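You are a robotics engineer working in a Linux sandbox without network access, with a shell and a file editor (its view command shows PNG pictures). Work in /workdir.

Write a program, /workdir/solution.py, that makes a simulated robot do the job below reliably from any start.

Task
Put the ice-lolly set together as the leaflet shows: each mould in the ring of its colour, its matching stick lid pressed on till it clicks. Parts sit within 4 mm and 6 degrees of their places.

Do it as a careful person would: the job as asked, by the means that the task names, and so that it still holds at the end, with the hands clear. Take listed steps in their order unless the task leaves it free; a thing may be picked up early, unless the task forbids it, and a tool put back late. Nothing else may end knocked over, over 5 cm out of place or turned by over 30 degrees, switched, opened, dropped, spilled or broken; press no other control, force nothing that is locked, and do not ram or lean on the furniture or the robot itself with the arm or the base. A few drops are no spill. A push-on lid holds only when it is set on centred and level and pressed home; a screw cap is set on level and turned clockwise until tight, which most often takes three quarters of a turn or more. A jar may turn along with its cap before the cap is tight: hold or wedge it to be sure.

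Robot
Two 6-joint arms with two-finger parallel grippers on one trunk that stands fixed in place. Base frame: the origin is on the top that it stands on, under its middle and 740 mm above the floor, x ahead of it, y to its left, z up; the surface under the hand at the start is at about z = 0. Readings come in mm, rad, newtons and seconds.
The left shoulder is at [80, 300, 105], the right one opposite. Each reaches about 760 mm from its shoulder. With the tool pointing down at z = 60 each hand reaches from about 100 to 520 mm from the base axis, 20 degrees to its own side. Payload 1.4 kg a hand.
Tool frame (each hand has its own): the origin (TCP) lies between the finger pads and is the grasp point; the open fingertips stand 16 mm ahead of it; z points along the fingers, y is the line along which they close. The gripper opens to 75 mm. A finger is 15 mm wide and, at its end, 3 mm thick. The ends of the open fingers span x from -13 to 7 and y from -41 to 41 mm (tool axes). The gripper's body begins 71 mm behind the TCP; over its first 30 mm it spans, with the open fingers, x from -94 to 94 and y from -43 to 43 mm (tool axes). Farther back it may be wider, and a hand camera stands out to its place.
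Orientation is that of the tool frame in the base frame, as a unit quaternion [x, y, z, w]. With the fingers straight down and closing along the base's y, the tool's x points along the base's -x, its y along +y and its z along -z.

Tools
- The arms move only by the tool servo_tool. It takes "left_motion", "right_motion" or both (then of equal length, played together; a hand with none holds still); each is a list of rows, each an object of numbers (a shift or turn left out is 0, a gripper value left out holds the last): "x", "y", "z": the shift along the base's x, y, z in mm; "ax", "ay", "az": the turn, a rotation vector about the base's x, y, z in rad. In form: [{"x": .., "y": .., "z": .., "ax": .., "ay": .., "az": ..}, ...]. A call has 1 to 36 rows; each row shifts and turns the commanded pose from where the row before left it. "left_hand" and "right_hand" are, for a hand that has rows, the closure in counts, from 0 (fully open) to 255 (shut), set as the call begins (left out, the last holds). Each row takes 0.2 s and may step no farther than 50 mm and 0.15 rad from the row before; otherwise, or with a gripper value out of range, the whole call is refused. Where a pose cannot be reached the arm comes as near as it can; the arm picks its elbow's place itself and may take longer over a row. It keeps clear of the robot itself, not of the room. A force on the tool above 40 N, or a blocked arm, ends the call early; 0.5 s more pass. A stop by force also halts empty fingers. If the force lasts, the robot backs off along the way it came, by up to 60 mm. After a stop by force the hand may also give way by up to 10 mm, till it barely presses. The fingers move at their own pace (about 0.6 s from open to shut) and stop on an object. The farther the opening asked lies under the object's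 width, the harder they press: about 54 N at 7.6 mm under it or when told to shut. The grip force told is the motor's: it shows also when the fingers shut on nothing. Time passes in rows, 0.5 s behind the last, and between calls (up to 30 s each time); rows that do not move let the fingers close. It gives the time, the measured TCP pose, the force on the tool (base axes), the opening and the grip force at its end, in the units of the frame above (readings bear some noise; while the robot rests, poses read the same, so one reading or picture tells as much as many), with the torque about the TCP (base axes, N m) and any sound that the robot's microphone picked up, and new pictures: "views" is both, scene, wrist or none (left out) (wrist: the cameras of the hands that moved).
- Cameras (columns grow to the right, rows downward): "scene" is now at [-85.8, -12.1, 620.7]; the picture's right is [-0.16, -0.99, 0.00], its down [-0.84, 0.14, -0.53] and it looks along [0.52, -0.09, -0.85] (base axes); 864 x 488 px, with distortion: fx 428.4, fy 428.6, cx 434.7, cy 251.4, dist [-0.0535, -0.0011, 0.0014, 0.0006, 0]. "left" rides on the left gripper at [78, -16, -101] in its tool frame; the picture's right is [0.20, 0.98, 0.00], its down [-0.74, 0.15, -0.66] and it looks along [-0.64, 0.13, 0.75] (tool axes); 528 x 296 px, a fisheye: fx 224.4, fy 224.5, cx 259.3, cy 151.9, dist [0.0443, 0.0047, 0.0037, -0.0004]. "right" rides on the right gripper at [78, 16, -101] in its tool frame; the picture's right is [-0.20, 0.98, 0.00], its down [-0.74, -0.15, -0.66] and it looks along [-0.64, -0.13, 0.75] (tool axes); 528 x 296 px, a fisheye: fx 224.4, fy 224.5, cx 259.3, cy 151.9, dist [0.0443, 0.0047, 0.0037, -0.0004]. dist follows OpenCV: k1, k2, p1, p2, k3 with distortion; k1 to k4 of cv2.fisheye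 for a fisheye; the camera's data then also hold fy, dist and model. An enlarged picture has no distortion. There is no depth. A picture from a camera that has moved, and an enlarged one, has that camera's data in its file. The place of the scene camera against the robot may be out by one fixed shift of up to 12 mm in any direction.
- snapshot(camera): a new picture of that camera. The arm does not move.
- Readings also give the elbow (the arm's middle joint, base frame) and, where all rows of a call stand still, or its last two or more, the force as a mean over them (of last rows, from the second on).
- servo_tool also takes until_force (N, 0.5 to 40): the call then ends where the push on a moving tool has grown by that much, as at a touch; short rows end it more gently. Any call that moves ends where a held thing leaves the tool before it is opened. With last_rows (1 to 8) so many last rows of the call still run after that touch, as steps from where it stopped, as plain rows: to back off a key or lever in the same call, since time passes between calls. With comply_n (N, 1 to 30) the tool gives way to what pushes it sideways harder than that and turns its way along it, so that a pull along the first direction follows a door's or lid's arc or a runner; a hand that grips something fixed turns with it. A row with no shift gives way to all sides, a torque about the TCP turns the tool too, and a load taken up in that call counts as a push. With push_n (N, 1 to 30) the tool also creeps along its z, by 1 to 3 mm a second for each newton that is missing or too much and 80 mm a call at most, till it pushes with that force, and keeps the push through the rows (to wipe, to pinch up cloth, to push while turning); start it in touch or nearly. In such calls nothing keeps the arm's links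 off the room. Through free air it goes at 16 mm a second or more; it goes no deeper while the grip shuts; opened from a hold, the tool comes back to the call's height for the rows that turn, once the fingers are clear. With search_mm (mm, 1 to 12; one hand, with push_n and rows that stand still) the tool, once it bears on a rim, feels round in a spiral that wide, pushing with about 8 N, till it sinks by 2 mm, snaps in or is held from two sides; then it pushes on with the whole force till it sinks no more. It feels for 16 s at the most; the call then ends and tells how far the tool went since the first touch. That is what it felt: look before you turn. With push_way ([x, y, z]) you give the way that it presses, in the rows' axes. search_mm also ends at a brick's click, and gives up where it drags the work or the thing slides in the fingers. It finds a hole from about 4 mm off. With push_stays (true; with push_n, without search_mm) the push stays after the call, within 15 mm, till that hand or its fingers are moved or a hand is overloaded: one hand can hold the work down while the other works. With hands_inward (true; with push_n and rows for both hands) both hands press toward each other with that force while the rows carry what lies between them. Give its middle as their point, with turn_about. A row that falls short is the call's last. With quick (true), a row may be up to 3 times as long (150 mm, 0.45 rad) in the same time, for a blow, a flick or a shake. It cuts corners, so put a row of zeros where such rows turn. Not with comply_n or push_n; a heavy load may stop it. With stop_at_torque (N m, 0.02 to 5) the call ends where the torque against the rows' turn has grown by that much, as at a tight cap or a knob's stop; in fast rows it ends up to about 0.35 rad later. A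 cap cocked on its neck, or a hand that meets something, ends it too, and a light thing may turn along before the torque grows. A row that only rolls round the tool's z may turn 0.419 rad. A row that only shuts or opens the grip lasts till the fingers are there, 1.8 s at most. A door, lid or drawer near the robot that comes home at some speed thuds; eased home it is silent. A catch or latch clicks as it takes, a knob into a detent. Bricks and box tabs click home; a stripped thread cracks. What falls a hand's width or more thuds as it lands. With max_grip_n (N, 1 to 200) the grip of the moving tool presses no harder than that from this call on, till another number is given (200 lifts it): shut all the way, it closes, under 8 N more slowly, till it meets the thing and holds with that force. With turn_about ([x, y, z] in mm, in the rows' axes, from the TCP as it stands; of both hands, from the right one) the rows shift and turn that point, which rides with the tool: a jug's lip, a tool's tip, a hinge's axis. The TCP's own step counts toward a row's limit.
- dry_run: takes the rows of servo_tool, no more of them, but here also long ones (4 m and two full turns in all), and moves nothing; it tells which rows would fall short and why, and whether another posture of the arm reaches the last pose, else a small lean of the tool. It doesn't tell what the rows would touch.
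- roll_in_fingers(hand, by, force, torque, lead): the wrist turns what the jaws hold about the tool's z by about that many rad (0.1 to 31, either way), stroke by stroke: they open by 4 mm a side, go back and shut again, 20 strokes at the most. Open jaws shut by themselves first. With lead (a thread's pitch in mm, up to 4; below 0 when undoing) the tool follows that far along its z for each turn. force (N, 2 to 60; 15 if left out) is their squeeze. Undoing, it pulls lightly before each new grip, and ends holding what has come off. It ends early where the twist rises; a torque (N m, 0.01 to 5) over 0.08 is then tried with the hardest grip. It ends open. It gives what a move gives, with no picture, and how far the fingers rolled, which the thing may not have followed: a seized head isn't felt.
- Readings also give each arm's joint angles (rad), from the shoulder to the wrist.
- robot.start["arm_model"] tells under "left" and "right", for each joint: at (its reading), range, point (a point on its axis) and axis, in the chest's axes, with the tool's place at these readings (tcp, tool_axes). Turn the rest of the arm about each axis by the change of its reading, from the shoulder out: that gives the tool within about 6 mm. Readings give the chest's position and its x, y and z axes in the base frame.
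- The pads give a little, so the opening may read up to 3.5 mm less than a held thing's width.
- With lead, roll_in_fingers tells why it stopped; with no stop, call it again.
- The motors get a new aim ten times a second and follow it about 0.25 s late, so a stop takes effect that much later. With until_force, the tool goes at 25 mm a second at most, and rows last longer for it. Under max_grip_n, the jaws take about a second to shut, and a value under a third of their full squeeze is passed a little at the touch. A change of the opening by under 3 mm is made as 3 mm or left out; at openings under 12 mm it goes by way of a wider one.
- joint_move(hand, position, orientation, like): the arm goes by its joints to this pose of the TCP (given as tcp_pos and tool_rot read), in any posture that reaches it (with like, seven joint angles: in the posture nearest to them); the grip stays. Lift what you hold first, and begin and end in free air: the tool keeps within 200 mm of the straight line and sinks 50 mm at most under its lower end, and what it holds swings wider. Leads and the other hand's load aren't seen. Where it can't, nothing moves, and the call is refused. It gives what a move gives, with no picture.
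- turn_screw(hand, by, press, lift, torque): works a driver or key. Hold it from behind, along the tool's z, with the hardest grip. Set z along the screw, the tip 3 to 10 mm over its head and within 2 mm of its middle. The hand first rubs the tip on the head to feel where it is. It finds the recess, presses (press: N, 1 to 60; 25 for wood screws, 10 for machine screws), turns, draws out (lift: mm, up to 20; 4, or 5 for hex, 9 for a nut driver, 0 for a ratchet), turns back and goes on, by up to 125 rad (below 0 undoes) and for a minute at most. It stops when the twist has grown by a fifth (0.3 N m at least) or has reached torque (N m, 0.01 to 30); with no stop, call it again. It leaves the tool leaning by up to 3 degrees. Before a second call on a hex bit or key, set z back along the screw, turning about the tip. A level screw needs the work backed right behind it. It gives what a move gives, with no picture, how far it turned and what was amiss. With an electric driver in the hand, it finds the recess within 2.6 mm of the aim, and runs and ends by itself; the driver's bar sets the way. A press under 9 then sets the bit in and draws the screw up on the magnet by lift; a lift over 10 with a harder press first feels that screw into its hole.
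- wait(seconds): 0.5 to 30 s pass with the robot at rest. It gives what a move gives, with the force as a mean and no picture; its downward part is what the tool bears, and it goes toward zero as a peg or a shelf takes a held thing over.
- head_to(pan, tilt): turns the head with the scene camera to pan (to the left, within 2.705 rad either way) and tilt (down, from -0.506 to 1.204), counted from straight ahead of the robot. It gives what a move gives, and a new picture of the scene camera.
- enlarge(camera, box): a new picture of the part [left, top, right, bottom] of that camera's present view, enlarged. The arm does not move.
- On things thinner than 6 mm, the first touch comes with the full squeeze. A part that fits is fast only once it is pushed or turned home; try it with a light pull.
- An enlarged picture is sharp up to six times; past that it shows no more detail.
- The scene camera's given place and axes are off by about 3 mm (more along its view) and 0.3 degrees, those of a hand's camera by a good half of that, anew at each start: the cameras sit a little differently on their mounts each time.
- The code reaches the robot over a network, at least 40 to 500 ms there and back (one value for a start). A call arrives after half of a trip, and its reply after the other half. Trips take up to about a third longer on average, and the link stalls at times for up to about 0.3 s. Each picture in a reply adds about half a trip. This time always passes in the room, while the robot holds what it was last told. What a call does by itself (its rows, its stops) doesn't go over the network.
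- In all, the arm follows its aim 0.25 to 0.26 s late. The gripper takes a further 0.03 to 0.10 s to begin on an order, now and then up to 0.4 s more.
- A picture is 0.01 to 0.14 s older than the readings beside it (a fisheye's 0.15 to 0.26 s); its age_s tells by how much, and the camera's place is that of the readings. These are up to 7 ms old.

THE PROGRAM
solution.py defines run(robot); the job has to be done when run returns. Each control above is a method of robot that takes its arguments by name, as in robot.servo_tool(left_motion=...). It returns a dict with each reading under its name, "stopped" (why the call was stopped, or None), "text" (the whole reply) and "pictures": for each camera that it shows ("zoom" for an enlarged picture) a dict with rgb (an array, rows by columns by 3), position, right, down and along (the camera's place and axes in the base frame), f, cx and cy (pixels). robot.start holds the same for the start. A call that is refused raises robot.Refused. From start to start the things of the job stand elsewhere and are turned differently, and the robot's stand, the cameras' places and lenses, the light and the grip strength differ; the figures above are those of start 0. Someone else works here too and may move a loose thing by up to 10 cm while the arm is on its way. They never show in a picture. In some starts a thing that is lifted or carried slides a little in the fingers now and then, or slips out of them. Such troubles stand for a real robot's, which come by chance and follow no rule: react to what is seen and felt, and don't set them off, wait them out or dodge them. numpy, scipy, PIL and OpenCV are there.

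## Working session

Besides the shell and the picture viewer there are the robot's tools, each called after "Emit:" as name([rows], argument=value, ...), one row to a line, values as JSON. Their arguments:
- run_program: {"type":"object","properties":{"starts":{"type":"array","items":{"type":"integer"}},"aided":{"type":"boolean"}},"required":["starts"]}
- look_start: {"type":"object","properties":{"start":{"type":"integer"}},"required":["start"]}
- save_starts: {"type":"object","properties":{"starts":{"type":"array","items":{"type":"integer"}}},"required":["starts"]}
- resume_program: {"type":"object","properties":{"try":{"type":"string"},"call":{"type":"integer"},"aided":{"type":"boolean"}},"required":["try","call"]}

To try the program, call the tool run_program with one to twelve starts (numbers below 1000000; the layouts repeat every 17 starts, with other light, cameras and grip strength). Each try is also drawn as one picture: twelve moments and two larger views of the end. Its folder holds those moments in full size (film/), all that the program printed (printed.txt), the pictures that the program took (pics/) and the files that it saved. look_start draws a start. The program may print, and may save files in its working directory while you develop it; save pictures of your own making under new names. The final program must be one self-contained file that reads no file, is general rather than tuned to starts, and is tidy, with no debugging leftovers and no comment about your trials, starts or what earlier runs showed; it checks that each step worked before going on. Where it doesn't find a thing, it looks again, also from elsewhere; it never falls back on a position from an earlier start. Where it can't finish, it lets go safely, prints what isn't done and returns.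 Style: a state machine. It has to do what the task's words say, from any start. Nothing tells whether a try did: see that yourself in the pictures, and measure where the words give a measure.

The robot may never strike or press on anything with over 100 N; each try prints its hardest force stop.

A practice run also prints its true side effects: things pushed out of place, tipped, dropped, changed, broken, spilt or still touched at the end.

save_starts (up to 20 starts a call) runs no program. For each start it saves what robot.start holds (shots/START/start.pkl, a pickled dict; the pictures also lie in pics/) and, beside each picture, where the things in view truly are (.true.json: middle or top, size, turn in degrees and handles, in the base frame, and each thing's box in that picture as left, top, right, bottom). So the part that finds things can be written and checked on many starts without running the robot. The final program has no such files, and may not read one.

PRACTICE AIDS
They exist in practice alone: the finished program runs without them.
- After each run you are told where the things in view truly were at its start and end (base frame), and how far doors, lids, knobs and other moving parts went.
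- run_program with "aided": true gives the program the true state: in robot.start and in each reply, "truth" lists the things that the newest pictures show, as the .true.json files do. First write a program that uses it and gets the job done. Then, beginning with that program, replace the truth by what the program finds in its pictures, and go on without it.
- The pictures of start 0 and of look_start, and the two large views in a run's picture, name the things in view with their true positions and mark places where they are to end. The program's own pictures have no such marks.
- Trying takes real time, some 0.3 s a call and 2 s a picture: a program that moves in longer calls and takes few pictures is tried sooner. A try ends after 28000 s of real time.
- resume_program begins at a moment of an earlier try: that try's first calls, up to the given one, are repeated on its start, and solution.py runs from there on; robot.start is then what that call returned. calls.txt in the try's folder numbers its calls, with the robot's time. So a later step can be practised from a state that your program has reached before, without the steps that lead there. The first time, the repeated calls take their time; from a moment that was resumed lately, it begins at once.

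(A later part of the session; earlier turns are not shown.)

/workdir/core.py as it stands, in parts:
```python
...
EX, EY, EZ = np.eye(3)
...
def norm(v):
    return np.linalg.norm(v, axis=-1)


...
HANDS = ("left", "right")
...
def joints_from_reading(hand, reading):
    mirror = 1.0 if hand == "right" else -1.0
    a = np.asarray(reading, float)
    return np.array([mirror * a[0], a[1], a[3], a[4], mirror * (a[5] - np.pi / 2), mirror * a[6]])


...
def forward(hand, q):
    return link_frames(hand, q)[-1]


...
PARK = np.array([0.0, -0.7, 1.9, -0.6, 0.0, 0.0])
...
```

View /workdir/runs/044_start163/film.png

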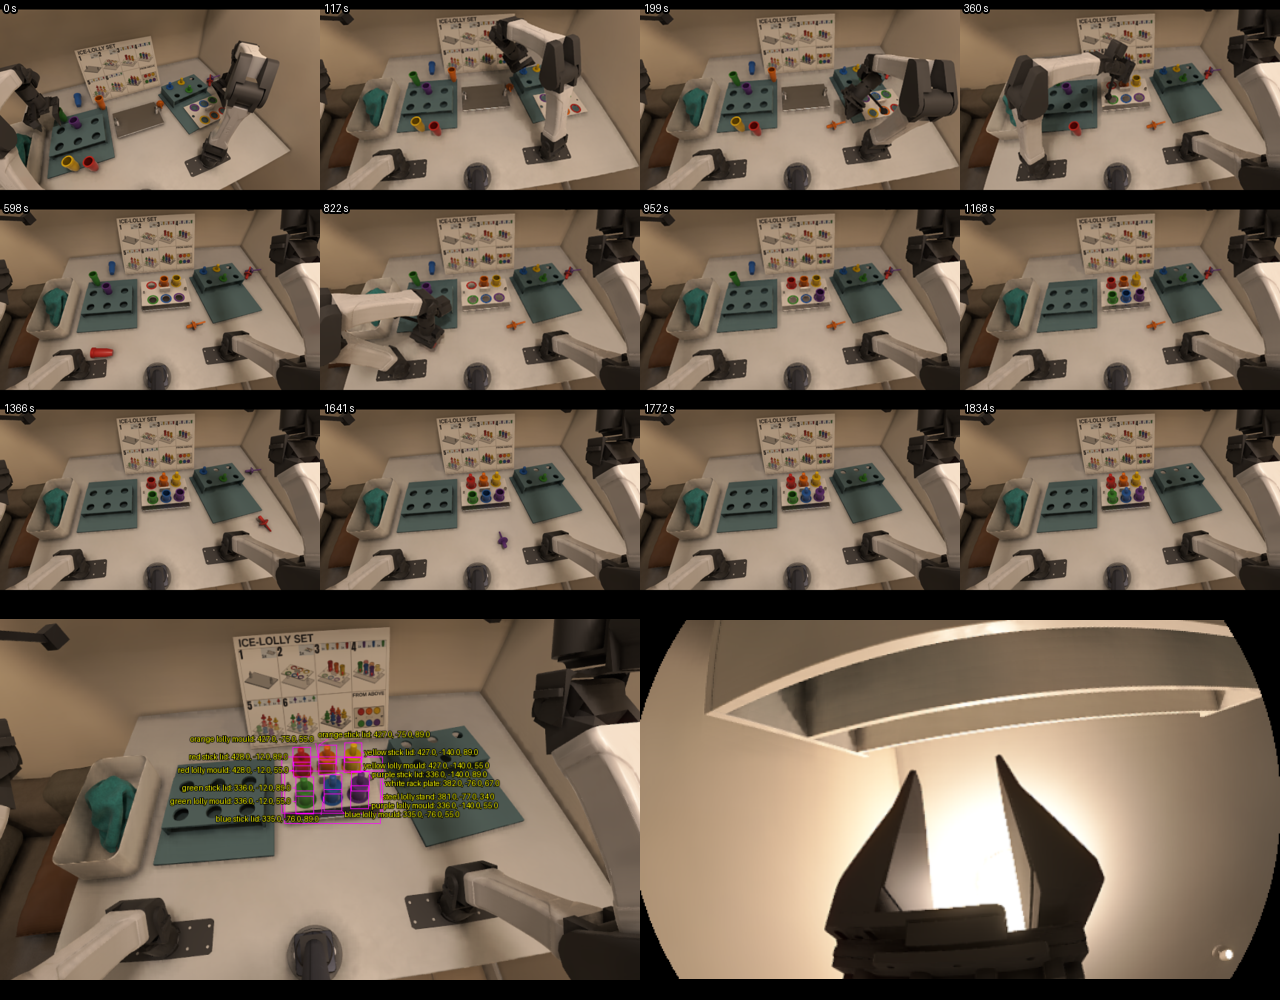

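```bash
cd /workdir && sed -n '209,213p;284,288p;708,712p' runs/044_start163/calls.txt | tr '\n' ';'; cat > solution.py <<'E'
import sys, numpy as np
sys.path.insert(0,'/workdir')
from core import *
def run(robot):
    f=open('log.txt','w'); r=robot.start
    print([l for l in r['text'].split('\n') if not l.startswith(('left_','right_','time','chest','head','truth'))],file=f)
    for h in HANDS:
        q=joints_from_reading(h,r[h+'_joint angles']); print(h,np.round(q,3).tolist(),r[h+'_tcp_pos'],file=f)
        if norm(q-PARK)>0.4:
            T=forward(h,q)
            for name,d in (('z',T[:3,2]),('down',-EZ)):
                rep=robot.dry_run(**{h+'_motion':[dict(zip('xyz',(10*d).tolist()))]*3})
                print(name,rep['text'][:600],file=f)
E
```

```text
209 478.3 s snapshot;210 478.9 s enlarge;211 482.3 s servo_tool;212 484.0 s servo_tool;213 486.8 s servo_tool;284 624.4 s snapshot;285 625.0 s enlarge;286 628.3 s servo_tool;287 630.0 s servo_tool;288 632.8 s servo_tool;708 1502.9 s snapshot;709 1503.4 s enlarge;710 1507.1 s servo_tool;711 1508.7 s servo_tool;712 1511.9 s servo_tool;
```

Emit:
resume_program(try="044_start163", call=211)

```text
start 163: the program ran to its end; ended at 483 s after 2 calls; force stops 0; side effects: none; picture: runs/047_start163/film.png
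truly, at the start (base frame, mm): steel lolly stand middle [381.0, -77.0, 34.0], turned -90.0 degrees; white rack plate middle [293.0, -456.0, 25.0], turned 95.0 degrees; green lolly mould middle [510.0, 287.0, 51.0], turned 130.0 degrees; purple lolly mould middle [418.0, 208.0, 51.0], turned -91.0 degrees; orange lolly mould middle [517.0, 84.0, 51.0], turned 88.0 degrees; yellow lolly mould middle [228.0, 231.0, 51.0], turned 62.0 degrees; red lolly mould middle [202.0, 157.0, 43.0], turned -93.0 degrees; blue lolly mould middle [625.0, 216.0, 18.0], turned -100.0 degrees; blue stick lid middle [484.0, -303.0, 56.0], turned -82.0 degrees; yellow stick lid middle [496.0, -382.0, 56.0], turned -82.0 degrees; red stick lid middle [491.0, -595.0, 24.0], turned -5.0 degrees; orange stick lid middle [413.0, -217.0, 24.0], turned 75.0 degrees; green stick lid middle [421.0, -393.0, 56.0], turned -82.0 degrees; purple stick lid middle [507.0, -635.0, 24.0], turned 158.0 degrees; left mould board middle [378.0, 209.0, 22.0], turned -91.0 degrees; small teal t-shirt middle [369.0, 449.0, 43.0], its own corners (two of the hem, then the upper outer ends) [[363.0, 514.0, 5.0], [372.0, 456.0, 5.0], [263.0, 413.0, 5.0], [444.0, 502.0, 5.0]], the middle of its top edge [347.0, 403.0, 12.0], 16% lying open
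truly, at the end (base frame, mm): steel lolly stand middle [381.0, -77.0, 34.0], turned -90.0 degrees; white rack plate middle [381.0, -77.0, 67.0], turned -90.0 degrees; green lolly mould middle [510.0, 287.0, 51.0], turned 130.0 degrees; purple lolly mould middle [418.0, 208.0, 51.0], turned -91.0 degrees; orange lolly mould middle [427.0, -78.0, 55.0], turned 63.0 degrees; yellow lolly mould middle [426.0, -140.0, 55.0], turned 10.0 degrees; red lolly mould middle [117.0, 217.0, 19.0], turned 179.0 degrees; blue lolly mould middle [625.0, 216.0, 18.0], turned -100.0 degrees; blue stick lid middle [484.0, -303.0, 56.0], turned -82.0 degrees; yellow stick lid middle [496.0, -382.0, 56.0], turned -82.0 degrees; red stick lid middle [491.0, -595.0, 24.0], turned -5.0 degrees; orange stick lid middle [197.0, -196.0, 24.0], turned 177.0 degrees; green stick lid middle [421.0, -393.0, 56.0], turned -82.0 degrees; purple stick lid middle [507.0, -635.0, 24.0], turned 158.0 degrees; left mould board middle [378.0, 209.0, 22.0], turned -91.0 degrees; washing basket middle [355.0, 455.0, 45.0], turned 180.0 degrees
```

Emit:
resume_program(try="044_start163", call=710)

```text
start 163: the program ran to its end; ended at 1508 s after 2 calls; force stops 0; side effects: none; picture: runs/048_start163/film.png
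truly, at the start (base frame, mm): steel lolly stand middle [381.0, -77.0, 34.0], turned -90.0 degrees; white rack plate middle [293.0, -456.0, 25.0], turned 95.0 degrees; green lolly mould middle [510.0, 287.0, 51.0], turned 130.0 degrees; purple lolly mould middle [418.0, 208.0, 51.0], turned -91.0 degrees; orange lolly mould middle [517.0, 84.0, 51.0], turned 88.0 degrees; yellow lolly mould middle [228.0, 231.0, 51.0], turned 62.0 degrees; red lolly mould middle [202.0, 157.0, 43.0], turned -93.0 degrees; blue lolly mould middle [625.0, 216.0, 18.0], turned -100.0 degrees; blue stick lid middle [484.0, -303.0, 56.0], turned -82.0 degrees; yellow stick lid middle [496.0, -382.0, 56.0], turned -82.0 degrees; red stick lid middle [491.0, -595.0, 24.0], turned -5.0 degrees; orange stick lid middle [413.0, -217.0, 24.0], turned 75.0 degrees; green stick lid middle [421.0, -393.0, 56.0], turned -82.0 degrees; purple stick lid middle [507.0, -635.0, 24.0], turned 158.0 degrees; left mould board middle [378.0, 209.0, 22.0], turned -91.0 degrees; small teal t-shirt middle [369.0, 449.0, 43.0], its own corners (two of the hem, then the upper outer ends) [[363.0, 514.0, 5.0], [372.0, 456.0, 5.0], [263.0, 413.0, 5.0], [444.0, 502.0, 5.0]], the middle of its top edge [347.0, 403.0, 12.0], 16% lying open
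truly, at the end (base frame, mm): steel lolly stand middle [381.0, -77.0, 34.0], turned -90.0 degrees; white rack plate middle [382.0, -76.0, 67.0], turned -90.0 degrees; green lolly mould middle [336.0, -13.0, 55.0], turned 79.0 degrees; purple lolly mould middle [336.0, -141.0, 55.0], turned -108.0 degrees; orange lolly mould middle [429.0, -75.0, 55.0], turned 68.0 degrees; yellow lolly mould middle [427.0, -140.0, 55.0], turned 11.0 degrees; red lolly mould middle [166.0, 216.0, 18.0], turned 148.0 degrees; blue lolly mould middle [336.0, -76.0, 55.0], turned 165.0 degrees; blue stick lid middle [484.0, -303.0, 56.0], turned -82.0 degrees; yellow stick lid middle [427.0, -140.0, 89.0], turned -32.0 degrees; red stick lid middle [432.0, -9.0, 54.0], turned 36.0 degrees; orange stick lid middle [429.0, -75.0, 89.0], turned 155.0 degrees; green stick lid middle [422.0, -393.0, 56.0], turned -81.0 degrees; left mould board middle [378.0, 209.0, 22.0], turned -91.0 degrees; washing basket middle [355.0, 455.0, 45.0], turned 180.0 degrees; small teal t-shirt middle [369.0, 449.0, 43.0], its own corners (two of the hem, then the upper outer ends) [[363.0, 514.0, 5.0], [372.0, 456.0, 5.0], [263.0, 413.0, 5.0], [444.0, 502.0, 5.0]], the middle of its top edge [347.0, 403.0, 12.0], 16% lying open
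```

```bash
cd /workdir && ls && wc -l src/*.py && cat runs/047_start163/log.txt | cut -c1-400 | head -60; cat runs/048_start163/log.txt | cut -c1-400 | head -60
```

```text
__pycache__
bench.py
bench2.py
build.sh
cal1.pkl
cal1.py
cal2.py
cal3.py
cal4.pkl
cal4.py
cams.pkl
core.py
core_prev.py
dev.py
dv.py
e1.py
e2.py
e3.py
e_a.py
e_b.py
ed.py
exp.py
keep
lg.sh
lt.sh
mont.py
pics
runs
shots
solution.py
solution_stub.py
src
start0
sv.py
t1.py
t13.py
t13b.py
t13c.py
t13d.py
t13e.py
t_127.py
t_157.py
t_157b.py
t_a.py
t_b.py
t_b1.py
t_b2.py
t_b3.py
t_b4.py
t_begin.py
t_begin2.py
t_c.py
t_d.py
t_dbg.py
t_edge.py
t_end.py
t_furn.py
t_gap.py
t_lid.py
t_list.py
t_look.py
t_park.py
t_parts.py
t_ph2.py
t_ph3.py
t_ph4.py
t_phantom.py
t_pics.py
t_pinch.py
t_plan.py
t_press.py
t_rack.py
t_rake.py
t_rake2.py
t_ray.py
t_rel.py
t_rel2.py
t_roll.py
t_room.py
t_set.py
t_setfit.py
t_share.py
t_short.py
t_stand.py
t_stat.py
t_stop.py
t_wall.py
t_world.py
tau.py
tg.py
tl.py
tl2.py
tl3.py
tq.py
tw.py
v
   178 src/p1_geometry.py
   221 src/p2_shapes.py
   278 src/p3_vision.py
   410 src/p4_finding.py
   282 src/p5_arm.py
   490 src/p6_planning.py
   720 src/p7_job.py
  2579 total
["left hand out of reach, approached as far as the arm can: row 11 (row 11: the arm would meet the robot's body; short by 5.0 mm and 0.0 rad)", "left joints allow a turn about the tool's z of: [0.0, 0.0]"]
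left [-0.81, -0.194, 2.32, 1.326, 0.229, 0.941] [133.4, 218.4, 61.8]
z left hand would fall short: row 1, 2, 3 (row 1: the arm would meet the robot's body; short by 10.0 mm and 0.0 rad; no clear posture reaches the last pose from here)
down left hand would fall short: row 1, 2, 3 (row 1: the arm would meet the robot's body; short by 4.0 mm and 0.0 rad; another posture of the arm reaches the last pose)
right [-0.017, -0.696, 1.887, -0.579, -0.023, 0.023] [289.9, -299.1, 625.6]
["right hand out of reach, approached as far as the arm can: row 12 (row 12: the arm would meet the robot's body; short by 5.0 mm and 0.0 rad)", "right joints allow a turn about the tool's z of: [1.92, 0.0]"]
left [0.028, -0.67, 1.819, -0.536, 0.035, -0.044] [289.1, 298.6, 638.4]
right [1.312, 0.393, 1.901, -0.003, -0.629, 0.105] [82.3, 180.8, 63.4]
z right hand would fall short: row 1, 2, 3 (row 1: the arm would meet the robot's body; short by 10.0 mm and 0.0 rad; no clear posture reaches the last pose from here)
down right hand would fall short: row 1, 2, 3 (row 1: the arm would meet the robot's body; short by 10.0 mm and 0.0 rad; no clear posture reaches the last pose from here)
```

```bash
cd /workdir && cat src/p7_job.py
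```

```text
# ---------------------------------------------------------------------------
# The job
# ---------------------------------------------------------------------------

# The leaflet's steps, each a kind of part and the colours that it may take in any order.
STEPS = [("plate", (None,))] + [(kind, row) for kind in ("mould", "lid") for row in (COLOURS[:3], COLOURS[3:])]
PARTS = [(kind, colour) for kind, colours in STEPS for colour in colours]
RACKS = (("mould rack", 1), ("lid rack", -1))
PRESS_FORCES = (7, 13, 18, 24, 30)
HEAD = {"pan": -0.12, "tilt": 0.97}
HEAD_ASIDE = ({"pan": -0.9, "tilt": 1.05}, {"pan": 0.75, "tilt": 1.05})
IN_HAND = (4, 4, 4, 0.15, 0.15, 0.15)
LEVEL = (4, 4, 2, 0.004, 0.004, 0.02)
STILL = (4, 4, 2, 0.004, 0.004, 0.06)
WHOLE_SET = (4, 4, 3, 0.004, 0.004, 0.006)
IN_RING = (0.7, 0.7, 1.0, 0.2, 0.2, 0.02)
PARTLY, PLAINLY = 0.18, 0.4     # the shares of an outline that have to fit a half hidden and a free part
RING_DEPTH = 44.0       # how far under its mouth a seated mould passes through its ring
EMPTY_GAP = 3.5         # fingers that have shut further than this hold nothing
SQUASH = 0.88           # the share of its width that is left of a lid which gives in the grip
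MOST_TROUBLES, MOST_LOOKS, MOST_CARRIES = 45, 14, 15


def carried(tool, old, new, round_part):
    """The tool pose that follows a part from one pose to another; a round part's turn about its axis is left out."""
    turn = turn_from_to(old[:3, 2], new[:3, 2]) if round_part else rotvec(new @ inv(old))
    return shifted(turned(tool, turn, old[:3, 3]), new[:3, 3] - old[:3, 3])


def extent(members, margin):
    """Points that bound the members with a margin."""
    corners = np.vstack([points for _, shape, T in members for points in shape.corners(T, 8)])
    return np.vstack([corners + margin * way for way in np.vstack([np.eye(3), -np.eye(3)])])


class Job:
    """The state machine. Each state is a method that returns the next one."""

    def __init__(self, robot):
        self.robot = robot
        self.arms = [Arm(robot, hand) for hand in HANDS]
        self.things = [Thing("robot", HERE)]
        self.planner = Planner(self.arms, self.things)
        self.white = self.lens = None
        self.level = HERE
        self.part = self.seat = self.arm = self.take = self.put = self.hold = None
        self.to_seat = False
        self.had_plate = False      # the plate has been seated on the stand
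        self.audit_due = False      # parts of the set may have been disturbed since they were measured
        self.clicked = set()        # the colours whose lids have clicked home
        self.way_back = []          # tool poses that lead the working hand back into free space
        self.visited = []           # postures from which a hand has looked since the last carry
        self.unseen = NOTHING       # places where a missing part may still be
        self.troubles = self.searches = self.retries = 0
        self.carries = dict.fromkeys(PARTS, 0)

    def run(self, state):
        while state:
            try:
                state = state()
            except Exception as trouble:
                print(f"{state.__name__}: {trouble}")
                self.troubles += 1
                beyond = self.troubles - MOST_TROUBLES
                state = self.recover if beyond < 0 else self.give_up if beyond < 3 else self.report

    # What is known

    def known(self, kind, colour=None):
        return next((thing for thing in self.things if (thing.kind, thing.colour) == (kind, colour)), None)

    def note(self, thing):
        if thing:
            self.things[:] = [other for other in self.things if other.name != thing.name] + [thing]

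    def seat_of(self, kind, colour):
        plate = self.known("plate")
        on_plate = kind != "plate" and plate and plate.seated
        plate_T = plate.T if on_plate else self.known("stand").T @ pose(PLATE_TOP * EZ)
        return plate_T if kind == "plate" else plate_T @ pose((*RINGS[colour], MOULD_TOP - PLATE_TOP))

    def in_ring(self, part):
        """Whether a mould, open or closed, is in its ring, upright or not."""
        plate = self.known("plate")
        return (bool(plate) and plate.seated and (part.kind == "mould" or part.colour in self.clicked)
                and alike(part.T, self.seat_of("mould", part.colour), 25, 0.45))

    def set_before(self, last):
        """The members of the set as it will stand up to the end of that part's step, without the part."""
        count = 1 + next(k for k, (kind, colours) in enumerate(STEPS) if kind == last.kind and last.colour in colours)
        return members_of([Thing(kind, self.seat_of(kind, colour), colour) for kind, colours in STEPS[:count]
                           for colour in colours if (kind, colour) != (last.kind, last.colour)])

    def undone(self):
        return [name for name in PARTS if not (self.known(*name) and self.known(*name).seated)]

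    def loose(self):
        """The parts that are still to be seated and have not been given up, in the leaflet's order."""
        return [self.known(*name) for name in self.undone() if self.known(*name) and self.carries[name] < MOST_CARRIES]

    def next_step(self):
        undone = self.undone()
        ready = [part for part in self.loose()
                 if {"plate": None, "mould": PARTS[0], "lid": ("mould", part.colour)}[part.kind] not in undone]
        steps = ([part for part in ready if part.kind == kind and part.colour in colours] for kind, colours in STEPS)
        return next(filter(None, steps), [])

    # Moving and looking

    def go(self, arm, q, margin=25.0):
        holding = arm is self.arm and self.hold is not None
        load = apply(self.hold, self.part.skin()) if holding else NOTHING
        arm.sweep(self.planner.space(arm, self.part if holding else None).travel(q, load, margin))
        if holding:
            self.part.T = arm.tool() @ self.hold

    def park(self, keep=None):
        for arm in self.arms:
            if arm is not keep and norm(arm.target - PARK) > 0.2:
                self.go(arm, PARK)
                arm.anchor()

    def look_toward(self, points):
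        """Takes a hand to a new posture that shows it the most of the points. Tells which hand and which points."""
        choices = []
        for arm in self.arms:
            q, sizes = self.planner.space(arm).lookouts(points, 30.0)
            novelty = np.min([np.ones(len(q))] + [norm(arm.camera(q)[:, :3, 3] - eye) / 150 for eye in self.visited], 0)
            choices += zip(sizes.sum(1) * novelty, [arm] * len(q), q, sizes > 0)
        _, arm, q, seen = max(choices, key=lambda choice: choice[0], default=(0, None, None, [False]))
        if not np.any(seen):
            return None, seen
        self.park(keep=arm)
        self.go(arm, q, 30.0)
        self.visited.append(arm.camera()[:3, 3])
        return arm, seen

    def hidden_places(self):
        """Points just over the table that the scene camera does not see well."""
        points = np.array(list(product(np.arange(20, 780, 40), np.arange(-780, 640, 40), [28.0])))
        obstacles = Obstacles(members_of(self.things) + [member for arm in self.arms for member in arm.members()])
        points = points[obstacles.clearance(points[:, None], 0.0, 12.0) >= 12]
        lines = np.moveaxis(np.linspace(points, self.planner.eye, 50)[1:-12], 0, 1)
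        return points[(obstacles.clearance(lines, 0.0, 10.0) < 10) | ~self.lens.shows(self.lens.project(points), 10)]

    def scene_view(self, picture):
        return View(picture, self.white, self.level @ camera_pose(picture))

    def scene_close_up(self, points):
        pixels = self.lens.project(points)
        half = np.clip((np.ptp(pixels, axis=0) / (16, 9)).max() * np.array([8, 4.5]), (96, 54), self.lens.size / 2)
        middle = np.clip((pixels.min(0) + pixels.max(0)) / 2, half, self.lens.size - half)
        box = [int(n) for n in np.r_[middle - half, middle + half]]
        return self.scene_view(self.robot.enlarge(camera="scene", box=box)["pictures"]["zoom"])

    def mosaic(self):
        width, height = self.lens.size
        tile = np.array([304, 171])
        corners = product(np.linspace(0, width - tile[0], 3), np.linspace(0, height - tile[1], 3))
        boxes = [[int(n) for n in (*corner, *(corner + tile))] for corner in corners]
        tiles = [self.robot.enlarge(camera="scene", box=box)["pictures"]["zoom"] for box in boxes]
        return self.scene_view(stitch(tiles))

    def assess(self, thing, view, slack, reach=12.0, least=PARTLY):
        """The pose at which the view shows a thing that is expected nearby, and how well (0 if not well enough)."""
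        others, floor = [other for other in self.things if other is not thing], -np.inf
        if thing.colour in self.clicked:
            thing = Thing("closed mould", thing.T, thing.colour)
            others = [other for other in others if other.colour != thing.colour]
        plate = self.known("plate")
        over_plate = plate and plate.seated and np.all(np.abs(apply(inv(plate.T), thing.middle())[:2]) < (110, 70))
        if thing.shape and over_plate:
            floor = PLATE_TOP       # the steel below mirrors the part
        fit = fit_thing(thing, view, slack, reach, others, floor, -RING_DEPTH * (slack is IN_RING))
        if fit.count < max(30, 0.3 * np.sum(fit.gap > -3)) or fit.share < least:
            return fit.T, 0.0
        if not thing.shape:
            return fit.T, fit.share
        sight = Sight(view, self.things, halo=int(3 * view.focal[0] / norm(thing.middle() - view.T[:3, 3])))
        shown, missing = sight.agreement(Thing(thing.kind, fit.T), view.mask(thing.colour))
        return fit.T, (missing < 0.3 * shown) * (shown - 2 * missing) * (0.3 + 0.7 * fit.share)

    def measured(self, thing, view, slack, reach=12.0, least=PARTLY):
        T, merit = self.assess(thing, view, slack, reach, least)
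        return T if merit > 0 else None

    def likeliest(self, thing, view, trials, least=PARTLY):
        """The best of several fits, each given as a pose to begin from, its slack, its reach and its weight."""
        before, results = thing.T, []
        for thing.T, slack, reach, weight in trials:
            T, merit = self.assess(thing, view, slack, reach, least)
            results.append((weight * merit, T))
        thing.T = before
        merit, T = max(results, key=lambda result: result[0])
        return T if merit > 0 else None

    def presumed(self, thing, view):
        """The pose of a thing that could not be measured, if the view does not speak against it."""
        if not Sight(view, self.things, halo=10).confirms(thing):
            raise Trouble(f"the {thing.name} is not where it was")
        return thing.T

    def found_again(self, part, view):
        """The pose of a loose part that does not fit where it was expected, looked for in all of the view."""
        sight = Sight(view, [thing for thing in self.things if thing is not part])
        found = part.shape and part.colour not in self.clicked and sight.find_parts(part.colour, [part.kind])
        return found[0].T if found else self.presumed(part, view)

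    def locate(self, thing, view, slack, within=np.inf):
        T = self.measured(thing, view, slack)
        return T if T is not None and apart(T, thing.T)[0] < within else self.presumed(thing, view)

    def ring_in(self, view):
        """The present part's seat, as the view shows the plate."""
        plate = self.known("plate")
        return self.locate(plate, view, LEVEL) @ inv(plate.T) @ self.seat

    def mouth_in(self, view, mould):
        """A seated mould's pose as a hand's view shows it.

        From close beside it, its glossy rim mirrors its neighbours, so the whole set is fitted instead.
        """
        T = self.locate(mould, view, LEVEL, within=8)
        if view.T[2, 3] > MOULD_TOP + 38:
            return T
        members = members_of([Thing("closed mould" if thing.colour in self.clicked else "mould", thing.T, thing.colour)
                              for thing in self.things if thing.kind == "mould" and thing.seated])
        outlines = outlines_near(members, view, 8, self.part.placed(), PLATE_TOP + 3)
        body = [(colour, shape, inv(mould.T) @ T) for colour, shape, T in members]
        return fit_body(body, mould.T, outlines, WHOLE_SET, (5, 3, 2, 1.5, 1.2, 1, 1)).T

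    def judge(self, part, view):
        """Measures a part in a view of the scene camera and notes if it is seated. Tells if it was made out."""
        plate, stand, upright = self.known("plate"), self.known("stand"), self.in_ring(part)
        if upright:
            T = self.measured(plate, view, LEVEL)
            plate.T = plate.T if T is None else pose(T[:3, 3] * (1, 1, 0) + PLATE_TOP * EZ, yaw_of(T) * EZ)
            part.T = self.seat_of(part.kind, part.colour)
        T = self.measured(part, view, IN_RING, 21) if upright else self.measured(part, view, NEARBY, least=PLAINLY)
        if T is None:
            return False
        if part is plate:
            part.seated = bool(stand) and np.all(np.less(apart(self.seat_of("plate", None), T), (3.5, 0.035)))
            self.had_plate |= part.seated
        else:
            part.seated = upright and alike(part.T, T, 4.0, rad(3.5 if part.colour in self.clicked else 4.5))
        part.T, part.sure = part.T if upright and part.seated else T, True
        self.join(part)
        return True

    def join(self, part):
        """Keeps a lid that has clicked home and its mould together."""
        if part.colour in self.clicked:
            for kind, seated in (("lid", part.seated), ("mould", self.in_ring(part))):
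                other = self.known(kind, part.colour) or Thing(kind, part.T, part.colour)
                other.T, other.seated = part.T, seated
                self.note(other)

    def find_missing(self, view):
        """Finds the things that are not known, and returns the parts among them."""
        before = list(self.things)
        if not self.known("plate"):
            self.note(find_plate(view))
        plate = self.known("plate")
        if plate and plate not in before and abs(plate.T[2, 3] - PLATE_TOP) < 5 and plate.T[2, 2] > 0.998:
            plate.seated = self.had_plate
            if plate.seated:
                self.note(Thing("stand", flat_pose(*plate.T[:2, 3], 0, yaw_of(plate.T))))
        if not self.known("stand"):
            self.note(find_stand(view))
            held = self.held()
            if self.known("stand"):     # parts may rest on it otherwise than was thought
                self.things[:] = [thing for thing in self.things if thing is held or not self.crowds_set(thing, 5)]
        sight = Sight(view, self.things)
        for colour in COLOURS:
            kinds = KINDS[:1] if colour in self.clicked else KINDS
            for part in sight.find_parts(colour, [kind for kind in kinds if not self.known(kind, colour)]):
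                self.note(part)
                self.join(part)
< truncated lines 282-397 >
....r_[PARK[0], raised[1:]], PARK])
        picture = self.robot.head_to(**HEAD)["pictures"]["scene"]
        self.white = white_of(picture["rgb"])
        self.lens = self.scene_view(picture)
        view = self.mosaic()
        told = view.T
        view.T = levelling(view, list(filter(None, (find_rack(view, *rack) for rack in RACKS)))) @ view.T
        view.T = centring(view) @ view.T
        self.level = view.T @ inv(told)
        self.lens.T = self.level @ self.lens.T
        self.planner.eye = view.T[:3, 3]
        self.note(find_table(view))
        self.take_stock(view)
        return self.calibrate

    def calibrate(self):
        """Shows each hand's camera the things on its side of the table from several postures."""
        points = np.array([apply(T, shape.height.max() * EZ) for thing in self.things if thing.sure
                           for colour, shape, T in thing.placed() if colour in COLOURS])
        for arm in self.arms:
            self.park(keep=arm)
            own = points[np.argsort(norm(points - ARM_BASE[arm.hand] - 300 * EX))[:6 if arm.hand == "left" else 12]]
            while not arm.calibrated():
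                margin = 30 + arm.doubt
                q, seen = self.planner.space(arm).lookouts(own, margin)
                novelty = np.min([norm((q - old) * (1.5, 1.5, 1.5, 1, 1, 0.6)) for old in arm.postures or [PARK]], 0)
                worth = np.minimum(seen.sum(1), 5) * np.minimum(novelty, 1.5 if arm.postures else 0.1)
                arm.postures.append(q[worth.argmax()])
                self.go(arm, arm.postures[-1], margin)
                miss = arm.learn(arm.look(), self.things, arm.doubt)
                if miss is not None:
                    arm.doubt = np.clip(max(1.5 * miss, 0.6 * arm.doubt), 7, 32)
        return self.check

    def check(self):
        """Makes sure with the scene camera that everything is where it is believed to be."""
        self.park()
        sight = Sight(self.scene_view(self.robot.snapshot(camera="scene")["pictures"]["scene"]), self.things)
        return self.choose if all(sight.confirms(thing) for thing in self.things if thing.sure) else self.survey

    def audit(self):
        """Measures each mould in the set anew, with its lid if it has one."""
        self.park()
        self.audit_due = False
        for part in [thing for thing in self.things if thing.kind == "mould" and thing.seated]:
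            self.judge(part, self.scene_close_up(extent(part.placed(), 35)))
        return self.check

    def survey(self):
        self.park()
        self.take_stock(self.mosaic())
        return self.choose

    def search(self):
        """Looks for missing things, first with the head turned aside, then with the hands' cameras."""
        self.searches += 1
        stand = self.known("stand")
        if self.searches <= len(HEAD_ASIDE):
            self.park()
            self.robot.head_to(**HEAD_ASIDE[self.searches - 1])
            view = self.mosaic()
            self.robot.head_to(**HEAD)
            self.unseen = self.hidden_places()
            self.unseen = self.unseen[~(view.shows(view.project(self.unseen), 30) & (self.unseen[:, 0] > 200)
                                        & ~self.lens.shows(self.lens.project(self.unseen), 10))]
        else:
            arm, seen = self.look_toward(self.unseen)
            if not arm:
                self.searches = MOST_LOOKS
                return self.survey
            view, self.unseen = arm.look(), self.unseen[~seen]
        self.find_missing(view)
        return self.choose if self.known("stand") is stand else self.survey

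    def inspect(self):
        """Has a hand's camera look at a part that the scene camera has not made out."""
        part = self.part
        arm, _ = self.look_toward(apply(part.T, part.skin(30.0)))
        if not arm or len(self.visited) > 3 + self.searches:
            part.sure = True
            return self.choose
        arm.learn(arm.look(), self.things, 7.0)
        view = arm.look_closely(extent(part.placed(), 35))
        self.things.remove(part)
        self.find_missing(view)
        return self.choose

    def choose(self):
        """Decides what to do next: find, inspect, clear away or seat a part."""
        if self.audit_due:
            return self.audit
        if self.hold is not None:
            return self.carry if self.to_seat and self.known("stand") and self.part in self.next_step() else self.unload
        if not all(arm.calibrated() for arm in self.arms):
            return self.calibrate
        if self.known("stand") and all(self.known(*name) for name in PARTS):
            self.searches = 0
        elif self.searches < MOST_LOOKS:
            return self.search
        step = self.next_step() if self.known("stand") else []
        if not step:
            return self.finish
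        for part in self.loose():
            if not part.sure and (part in step or self.crowds_set(part)):
                self.part = part
                return self.inspect
        if self.clear_way(step) or self.adopt_step(step, DEAD_END_RISK) or self.make_room(step):
            return self.reach
        if self.adopt_step(step, WORST_RISK):
            return self.reach
        self.carries[step[0].kind, step[0].colour] += MOST_CARRIES / 3
        step[0].sure = not step[0].shape
        raise Trouble(f"no way to take the {step[0].name}")

    def reach(self):
        """Brings the open hand before the part and looks at it closely."""
        arm, part, take = self.arm, self.part, self.take
        self.park(keep=arm)
        self.planner.failed.append(take.tool)       # until it has worked
        arm.set_fingers(take.opening())
        self.go(arm, arm.solve(shifted(take.tool, take.empty[-1]))[0])
        arm.settle(5.0)
        arm.learn(arm.look(), self.things, 7.0)
        view = arm.look_closely(extent(part.placed(), 14))
        part.sure = part.seated = part.cleared = False
        if self.in_ring(part):
            T = self.measured(part, view, LEANING, 21)
            part.T = self.presumed(part, view) if T is None else T
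        else:
            T = self.likeliest(part, view, [(part.T, STILL, 12, 1.15), (part.T, NEARBY, 12, 1)], PLAINLY)
            part.T = self.found_again(part, view) if T is None else T
        if not alike(take.part_T, part.T, 30, 0.5):
            part.sure = True
            return self.check
        take.tool = carried(take.tool, take.part_T, part.T, part.shape)
        if not take.is_free():
            self.planner.failed.pop()
            part.sure = True
            return self.choose
        return self.approach

    def approach(self):
        """Moves the fingers in round or over the part."""
        arm, take = self.arm, self.take
        self.way_back = [shifted(take.tool, shift) for shift in take.empty]
        if arm.glide(*self.way_back[::-1], take.tool, touch=12) and apart(arm.tool(), take.tool)[0] > 4:
            raise Trouble(f"the hand met something on its way to the {self.part.name}")
        arm.settle()
        return self.roll if take.stroke else self.grasp

    def roll(self):
        """Rolls the part out of its tight place under one finger. It has to be found again afterwards."""
        take = self.take
        self.things.remove(self.part)
        self.arm.glide(*[shifted(take.tool, shift) for shift in take.stroke], step=3.0)
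        self.way_back = []
        self.arm.glide(*[shifted(take.tool, take.stroke[-1] + shift) for shift in take.loaded])
        return self.survey

    def grasp(self):
        """Takes the part and lifts it, unless it only has to be stood upright in its ring."""
        arm, part, take = self.arm, self.part, self.take
        arm.set_fingers(0)
        if not 0.85 * take.width - 2.5 < arm.gap <= take.width + 3.5:      # edges sink into the pads
            raise Trouble(f"the fingers closed to {arm.gap} mm on the {part.name}")
        arm.opening, arm.clicks, self.hold, self.way_back = take.width, 0, inv(take.tool) @ part.T, []
        if not self.put:
            self.hold = squared(self.hold)
        if self.to_seat and self.in_ring(part):
            self.put, self.way_back = take, [shifted(take.tool, shift) for shift in take.loaded]
            return self.seat_mould
        arm.glide(*[shifted(take.tool, shift) for shift in take.loaded])
        self.measure_hold(must=False)
        self.planner.failed.pop()
        return self.carry

    def carry(self):
        """Takes the part to where it is to be put down, as it now lies in the hand."""
        arm, part = self.arm, self.part
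        if self.to_seat:
            self.seat = self.put.part_T = self.seat_of(part.kind, part.colour)
        put = self.put and self.planner.stance_for(arm, part, self.hold, self.take.width, self.put.part_T, WORST_RISK)
        if not put:
            return self.unload
        self.put, planned = put, self.hold
        self.go(arm, arm.solve(shifted(put.tool, put.loaded[-1]))[0])
        self.measure_hold(must=self.to_seat)
        if not alike(self.hold, planned, 5, 0.1):
            return self.carry
        self.way_back = [shifted(put.tool, shift) for shift in put.loaded]
        if not self.to_seat:
            return self.lay_down
        return {"plate": self.seat_plate, "mould": self.seat_mould, "lid": self.seat_lid}[part.kind]

    def unload(self):
        """Finds a place where the part in the hand can be laid down."""
        self.to_seat = False
        self.put = self.planner.set_down(self.arm, self.part, self.hold, self.take.width, self.seat)
        return self.carry if self.put else self.let_go

    def lay_down(self):
        arm, put = self.arm, self.put
        arm.learn(arm.look(), self.things, 7.0)
        tool = carried(put.tool, put.tool @ self.hold, put.part_T, self.part.shape)
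        arm.settle()
        arm.glide(*[shifted(tool, shift) for shift in put.loaded[::-1]], shifted(tool, 0.5 * EZ), touch=7)
        if apart(arm.tool(), tool)[0] > 12:
            raise Trouble(f"the {self.part.name} met something on its way down")
        return self.release

    def seat_plate(self):
        """Lines the plate up with the pins as the scene camera sees both, and lowers it."""
        plate, target = self.part, self.seat
        holes = PIN_X * np.outer((-1, 1), EX)
        for _ in range(5):
            self.hover(target, 25)
            seen = self.locate(plate, self.scene_close_up(extent(plate.placed(), 10)), (5, 5, 0.3, 0.002, 0.002, 0.03))
            target = plate.T @ inv(seen) @ self.seat
            if norm((apply(seen, holes) - apply(self.seat, holes))[:, :2]).max() < 1.5:
                break
        self.lower(target, 1, 4.3, step=4, touch=14)
        self.measure_hold()
        if not alike(plate.T, target, 6, 0.05):
            raise Trouble("the plate did not go down over the pins")
        return self.release

    def seat_mould(self):
        """Lines the mould up with its ring as the hand's camera sees both, and lowers it without pushing.

        Should its shoulder catch on the ring, it slides home once it is let go.
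        """
        mould = self.part
        if not self.in_ring(mould):
            self.hover(self.seat, 54)
        target = self.ring_in(self.measure_hold([m for m in self.known("plate").placed() if m[0] == mould.colour]))
        self.hover(target, np.clip(mould.T[2, 3] - target[2, 3] + 5, 5, 47))
        self.lower(target, 2, 16, touch=7)
        return self.release

    def seat_lid(self):
        """Lines the lid up with its mould as the hand's camera sees both, and sets it in."""
        mould = self.known("mould", self.part.colour)
        self.hover(mould.T, 32 if self.retries == 1 else 60)
        target = self.mouth_in(self.measure_hold(mould.placed()), mould)
        self.hover(target, 13)
        self.lower(target, 0, 4.3, step=3, touch=14)
        return self.press

    def press(self):
        """Presses the lid straight down, harder and harder, until it clicks or slides off."""
        arm, lid, start = self.arm, self.part, self.arm.tool()
        for before, force in zip((0,) + PRESS_FORCES, PRESS_FORCES):
            arm.push(lid.T[:3, 3], before, force)
            if arm.clicks or arm.force[2] > 28 or norm((arm.tool() - start)[:2, 3]) > 7.5:
                break
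        arm.push(lid.T[:3, 3], force, 0)
        if not arm.clicks:
            raise Trouble(f"the {lid.name} did not click")
        return self.release

    def release(self):
        arm, part = self.arm, self.part
        if arm.clicks and part.kind == "lid":
            self.clicked.add(part.colour)
        tool = arm.tool(arm.target)
        part.T = self.seat if self.to_seat else self.put.part_T
        self.hold, self.way_back = None, [shifted(tool, shift) for shift in self.put.empty]
        arm.set_fingers(self.put.opening())
        arm.glide(*self.way_back)
        self.way_back = []
        return self.verify

    def verify(self):
        """Measures with the scene camera where the part has come to rest."""
        self.park()
        made_out = self.judge(self.part, self.scene_close_up(extent(self.part.placed(), 15)))
        self.audit_due = not self.loose()
        return self.check if made_out else self.survey

    def recover(self):
        """Backs away. A part that is still in the hand gets two more tries and is then laid down."""
        self.audit_due = True
        for arm in self.arms:
            arm.retreat()
        if self.held() and self.part.kind == "lid" and (self.arm.clicks or self.part.colour in self.clicked):
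            return self.release
        way_back, self.way_back = self.way_back, []
        if way_back:
            if not self.held():
                self.arm.set_fingers(self.take.opening())
            self.arm.glide(*way_back)
        if not self.held():
            return self.survey
        self.retries += 1
        return self.check if self.retries <= 2 else self.unload if self.retries <= 4 else self.let_go

    def let_go(self):
        """Lowers the part in the hand straight down until it rests on something, and leaves it there."""
        arm, tool = self.arm, self.arm.tool()
        drop = apply(tool @ self.hold, self.part.skin())[:, 2].min()
        drops = [d for d in np.linspace(0, drop, 30) if along(arm, tool, [-d * EZ])[1].min() > 0]
        arm.glide(shifted(tool, -max(drops, default=0.0) * EZ), touch=5)
        self.things.remove(self.part)
        self.hold = None
        arm.set_fingers(arm.gap + SPARE_OPENING)
        arm.glide(tool)
        return self.survey if self.troubles < MOST_TROUBLES else self.finish

    def give_up(self):
        return self.let_go if self.held() else self.finish

    def finish(self):
        self.park()
        return self.report

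    def report(self):
        for kind, colour in self.undone():
            print(f"not done: the {Thing(kind, HERE, colour).name} is not in its place")
        return None


def run(robot):
    job = Job(robot)
    job.run(job.begin)
```

```bash
cd /workdir && sed -n 278,402p src/p7_job.py
```

```text
            kinds = KINDS[:1] if colour in self.clicked else KINDS
            for part in sight.find_parts(colour, [kind for kind in kinds if not self.known(kind, colour)]):
                self.note(part)
                self.join(part)
        return [thing for thing in self.things if thing not in before and thing.shape]

    def take_stock(self, view):
        """Forgets what the view contradicts and finds what is missing."""
        furniture = [find_leaflet(view), find_basket(view), *(find_rack(view, *rack) for rack in RACKS)]
        certain = furniture + [self.held()]
        for thing in certain:
            self.note(thing)
        stand = self.known("stand")
        if stand and is_bare(stand, self.things):
            fit = fit_stand(view, stand.T)
            stand.T = fit.T if fit.count > 80 else stand.T
        sight = Sight(view, self.things)
        self.things[:] = [thing for thing in self.things if thing in certain or sight.confirms(thing)]
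        for colour in self.clicked:
            if not all(self.known(kind, colour) for kind in KINDS):
                self.things[:] = [thing for thing in self.things if thing.colour != colour]
        if self.part in self.things and not (self.part.sure or self.held() or self.judge(self.part, view)):
            self.things.remove(self.part)
        for part in self.find_missing(view):
            if self.in_ring(part):
                self.judge(part, view)

    def held(self):
        """The part in the hand, if any. One that has left the fingers is forgotten."""
        if self.hold is not None and self.arm.gap < EMPTY_GAP:
            self.things.remove(self.part)
            self.hold = None
        return None if self.hold is None else self.part

    def measure_hold(self, also=(), must=True):
        """Finds how the part lies in the hand, where it may have slid, and returns the view."""
        arm, part = self.arm, self.part
        if not self.held():
            raise Trouble(f"the {part.name} is no longer in the hand")
        part.T = arm.tool() @ self.hold
        view = arm.look_closely(extent(part.placed() + list(also), 10))
        squashed = part.kind == "lid" and arm.gap < self.take.width - 2.2
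        T = self.likeliest(part, view.stretched(arm.tool(), 1 / SQUASH) if squashed else view,
                           [(arm.tool() @ spin(1, turn) @ self.hold, IN_HAND, reach, weight)
                            for turn, reach, weight in ((0, 8, 1.15), (0, 21, 1), (0.3, 21, 1), (-0.3, 21, 1))])
        if T is not None:
            part.T, self.hold = T, inv(arm.tool()) @ T
        elif must:
            raise Trouble(f"the {part.name} cannot be made out in the hand")
        return view

    def bring(self, T, height, **options):
        """Moves the held part to that height over a pose. Tells if it touched something."""
        tool = self.arm.tool(self.arm.target)
        touched = self.arm.glide(carried(tool, tool @ self.hold, shifted(T, height * EZ), self.part.shape), **options)
        self.part.T = self.arm.tool() @ self.hold
        return touched

    def hover(self, T, height):
        self.bring(T, height)
        self.arm.settle()
        self.part.T = self.arm.tool() @ self.hold

    def lower(self, T, height, leeway, **options):
        """Lowers the held part to that height over a pose and makes sure that it has not landed on something."""
        self.bring(T, height, **options)
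        short = self.part.T[:3, 3] - T[:3, 3] - height * EZ
        if short[2] > leeway or norm(short[:2]) > 8:
            raise Trouble(f"the {self.part.name} did not go down into its place")

    # Choosing a carry

    def adopt(self, part, plan):
        """Makes a carry of a part the present one, if the plan finds one."""
        seat = self.seat_of(part.kind, part.colour)
        move = plan(seat)
        if move:
            self.part, self.seat, self.take, self.put, self.arm = part, seat, move.take, move.put, move.take.arm
            self.to_seat, self.retries, self.visited = bool(move.put) and move.put.part_T is seat, 0, []
            self.carries[part.kind, part.colour] += 1
        return move

    def adopt_step(self, step, limit):
        """Adopts a carry that brings one of the step's parts to its seat, or nearer to it."""
        return any(self.adopt(part, lambda seat: self.planner.to_seat(part, seat, limit)) for part in step)

    def crowds_set(self, part, distance=110.0):
        """Whether any of a mould or lid is within that distance of the stand, seen from above."""
        spots = apply(part.T, part.skin(14.0)) * (1, 1, 0) + 8 * EZ if part.shape else NOTHING
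        return len(spots) and Obstacles(self.known("stand").placed()[:1]).clearance(spots, 0.0, distance) < distance

    def clear_way(self, step):
        """Adopts a carry that moves a later part away before the growing set shuts it in."""
        planner = self.planner
        for part in self.loose():
            if self.crowds_set(part) and not part.cleared and part is not step[0] and not self.in_ring(part):
                part.cleared, built = True, self.set_before(part)
                shut_in = (self.crowds_set(part, 5) or planner.pick_risk(part, built)
                           > min(planner.pick_risk(part), WORST_RISK) + 2 * REGRIP_RISK)
                if shut_in and self.adopt(part, lambda seat: planner.aside(part, seat, built)
                                          or planner.extricate(part, DEAD_END_RISK)):
                    return True
        return False

    def make_room(self, step):
        """Adopts a carry that moves a neighbour away from one of the step's parts."""
        for part, other in product(step, self.loose()):
            if other is not part and other.shape and norm(other.middle() - part.middle()) < 160:
                room = [(None, Round([(150, 150), (0, 150)]), pose(part.middle() * (1, 1, 0)))]
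                if self.adopt(other, lambda seat: self.planner.aside(other, seat, room + self.set_before(other))):
                    return True
        return False

    # States

    def begin(self):
        """Raises the arms out of the scene camera's sight, sets that camera true and finds everything."""
        for arm in self.arms:
            raised = arm.q - (0, 0.35, 0, 0, 0, 0)
            arm.sweep([raised, np.r_[PARK[0], raised[1:]], PARK])
        picture = self.robot.head_to(**HEAD)["pictures"]["scene"]
        self.white = white_of(picture["rgb"])
        self.lens = self.scene_view(picture)
        view = self.mosaic()
        told = view.T
```

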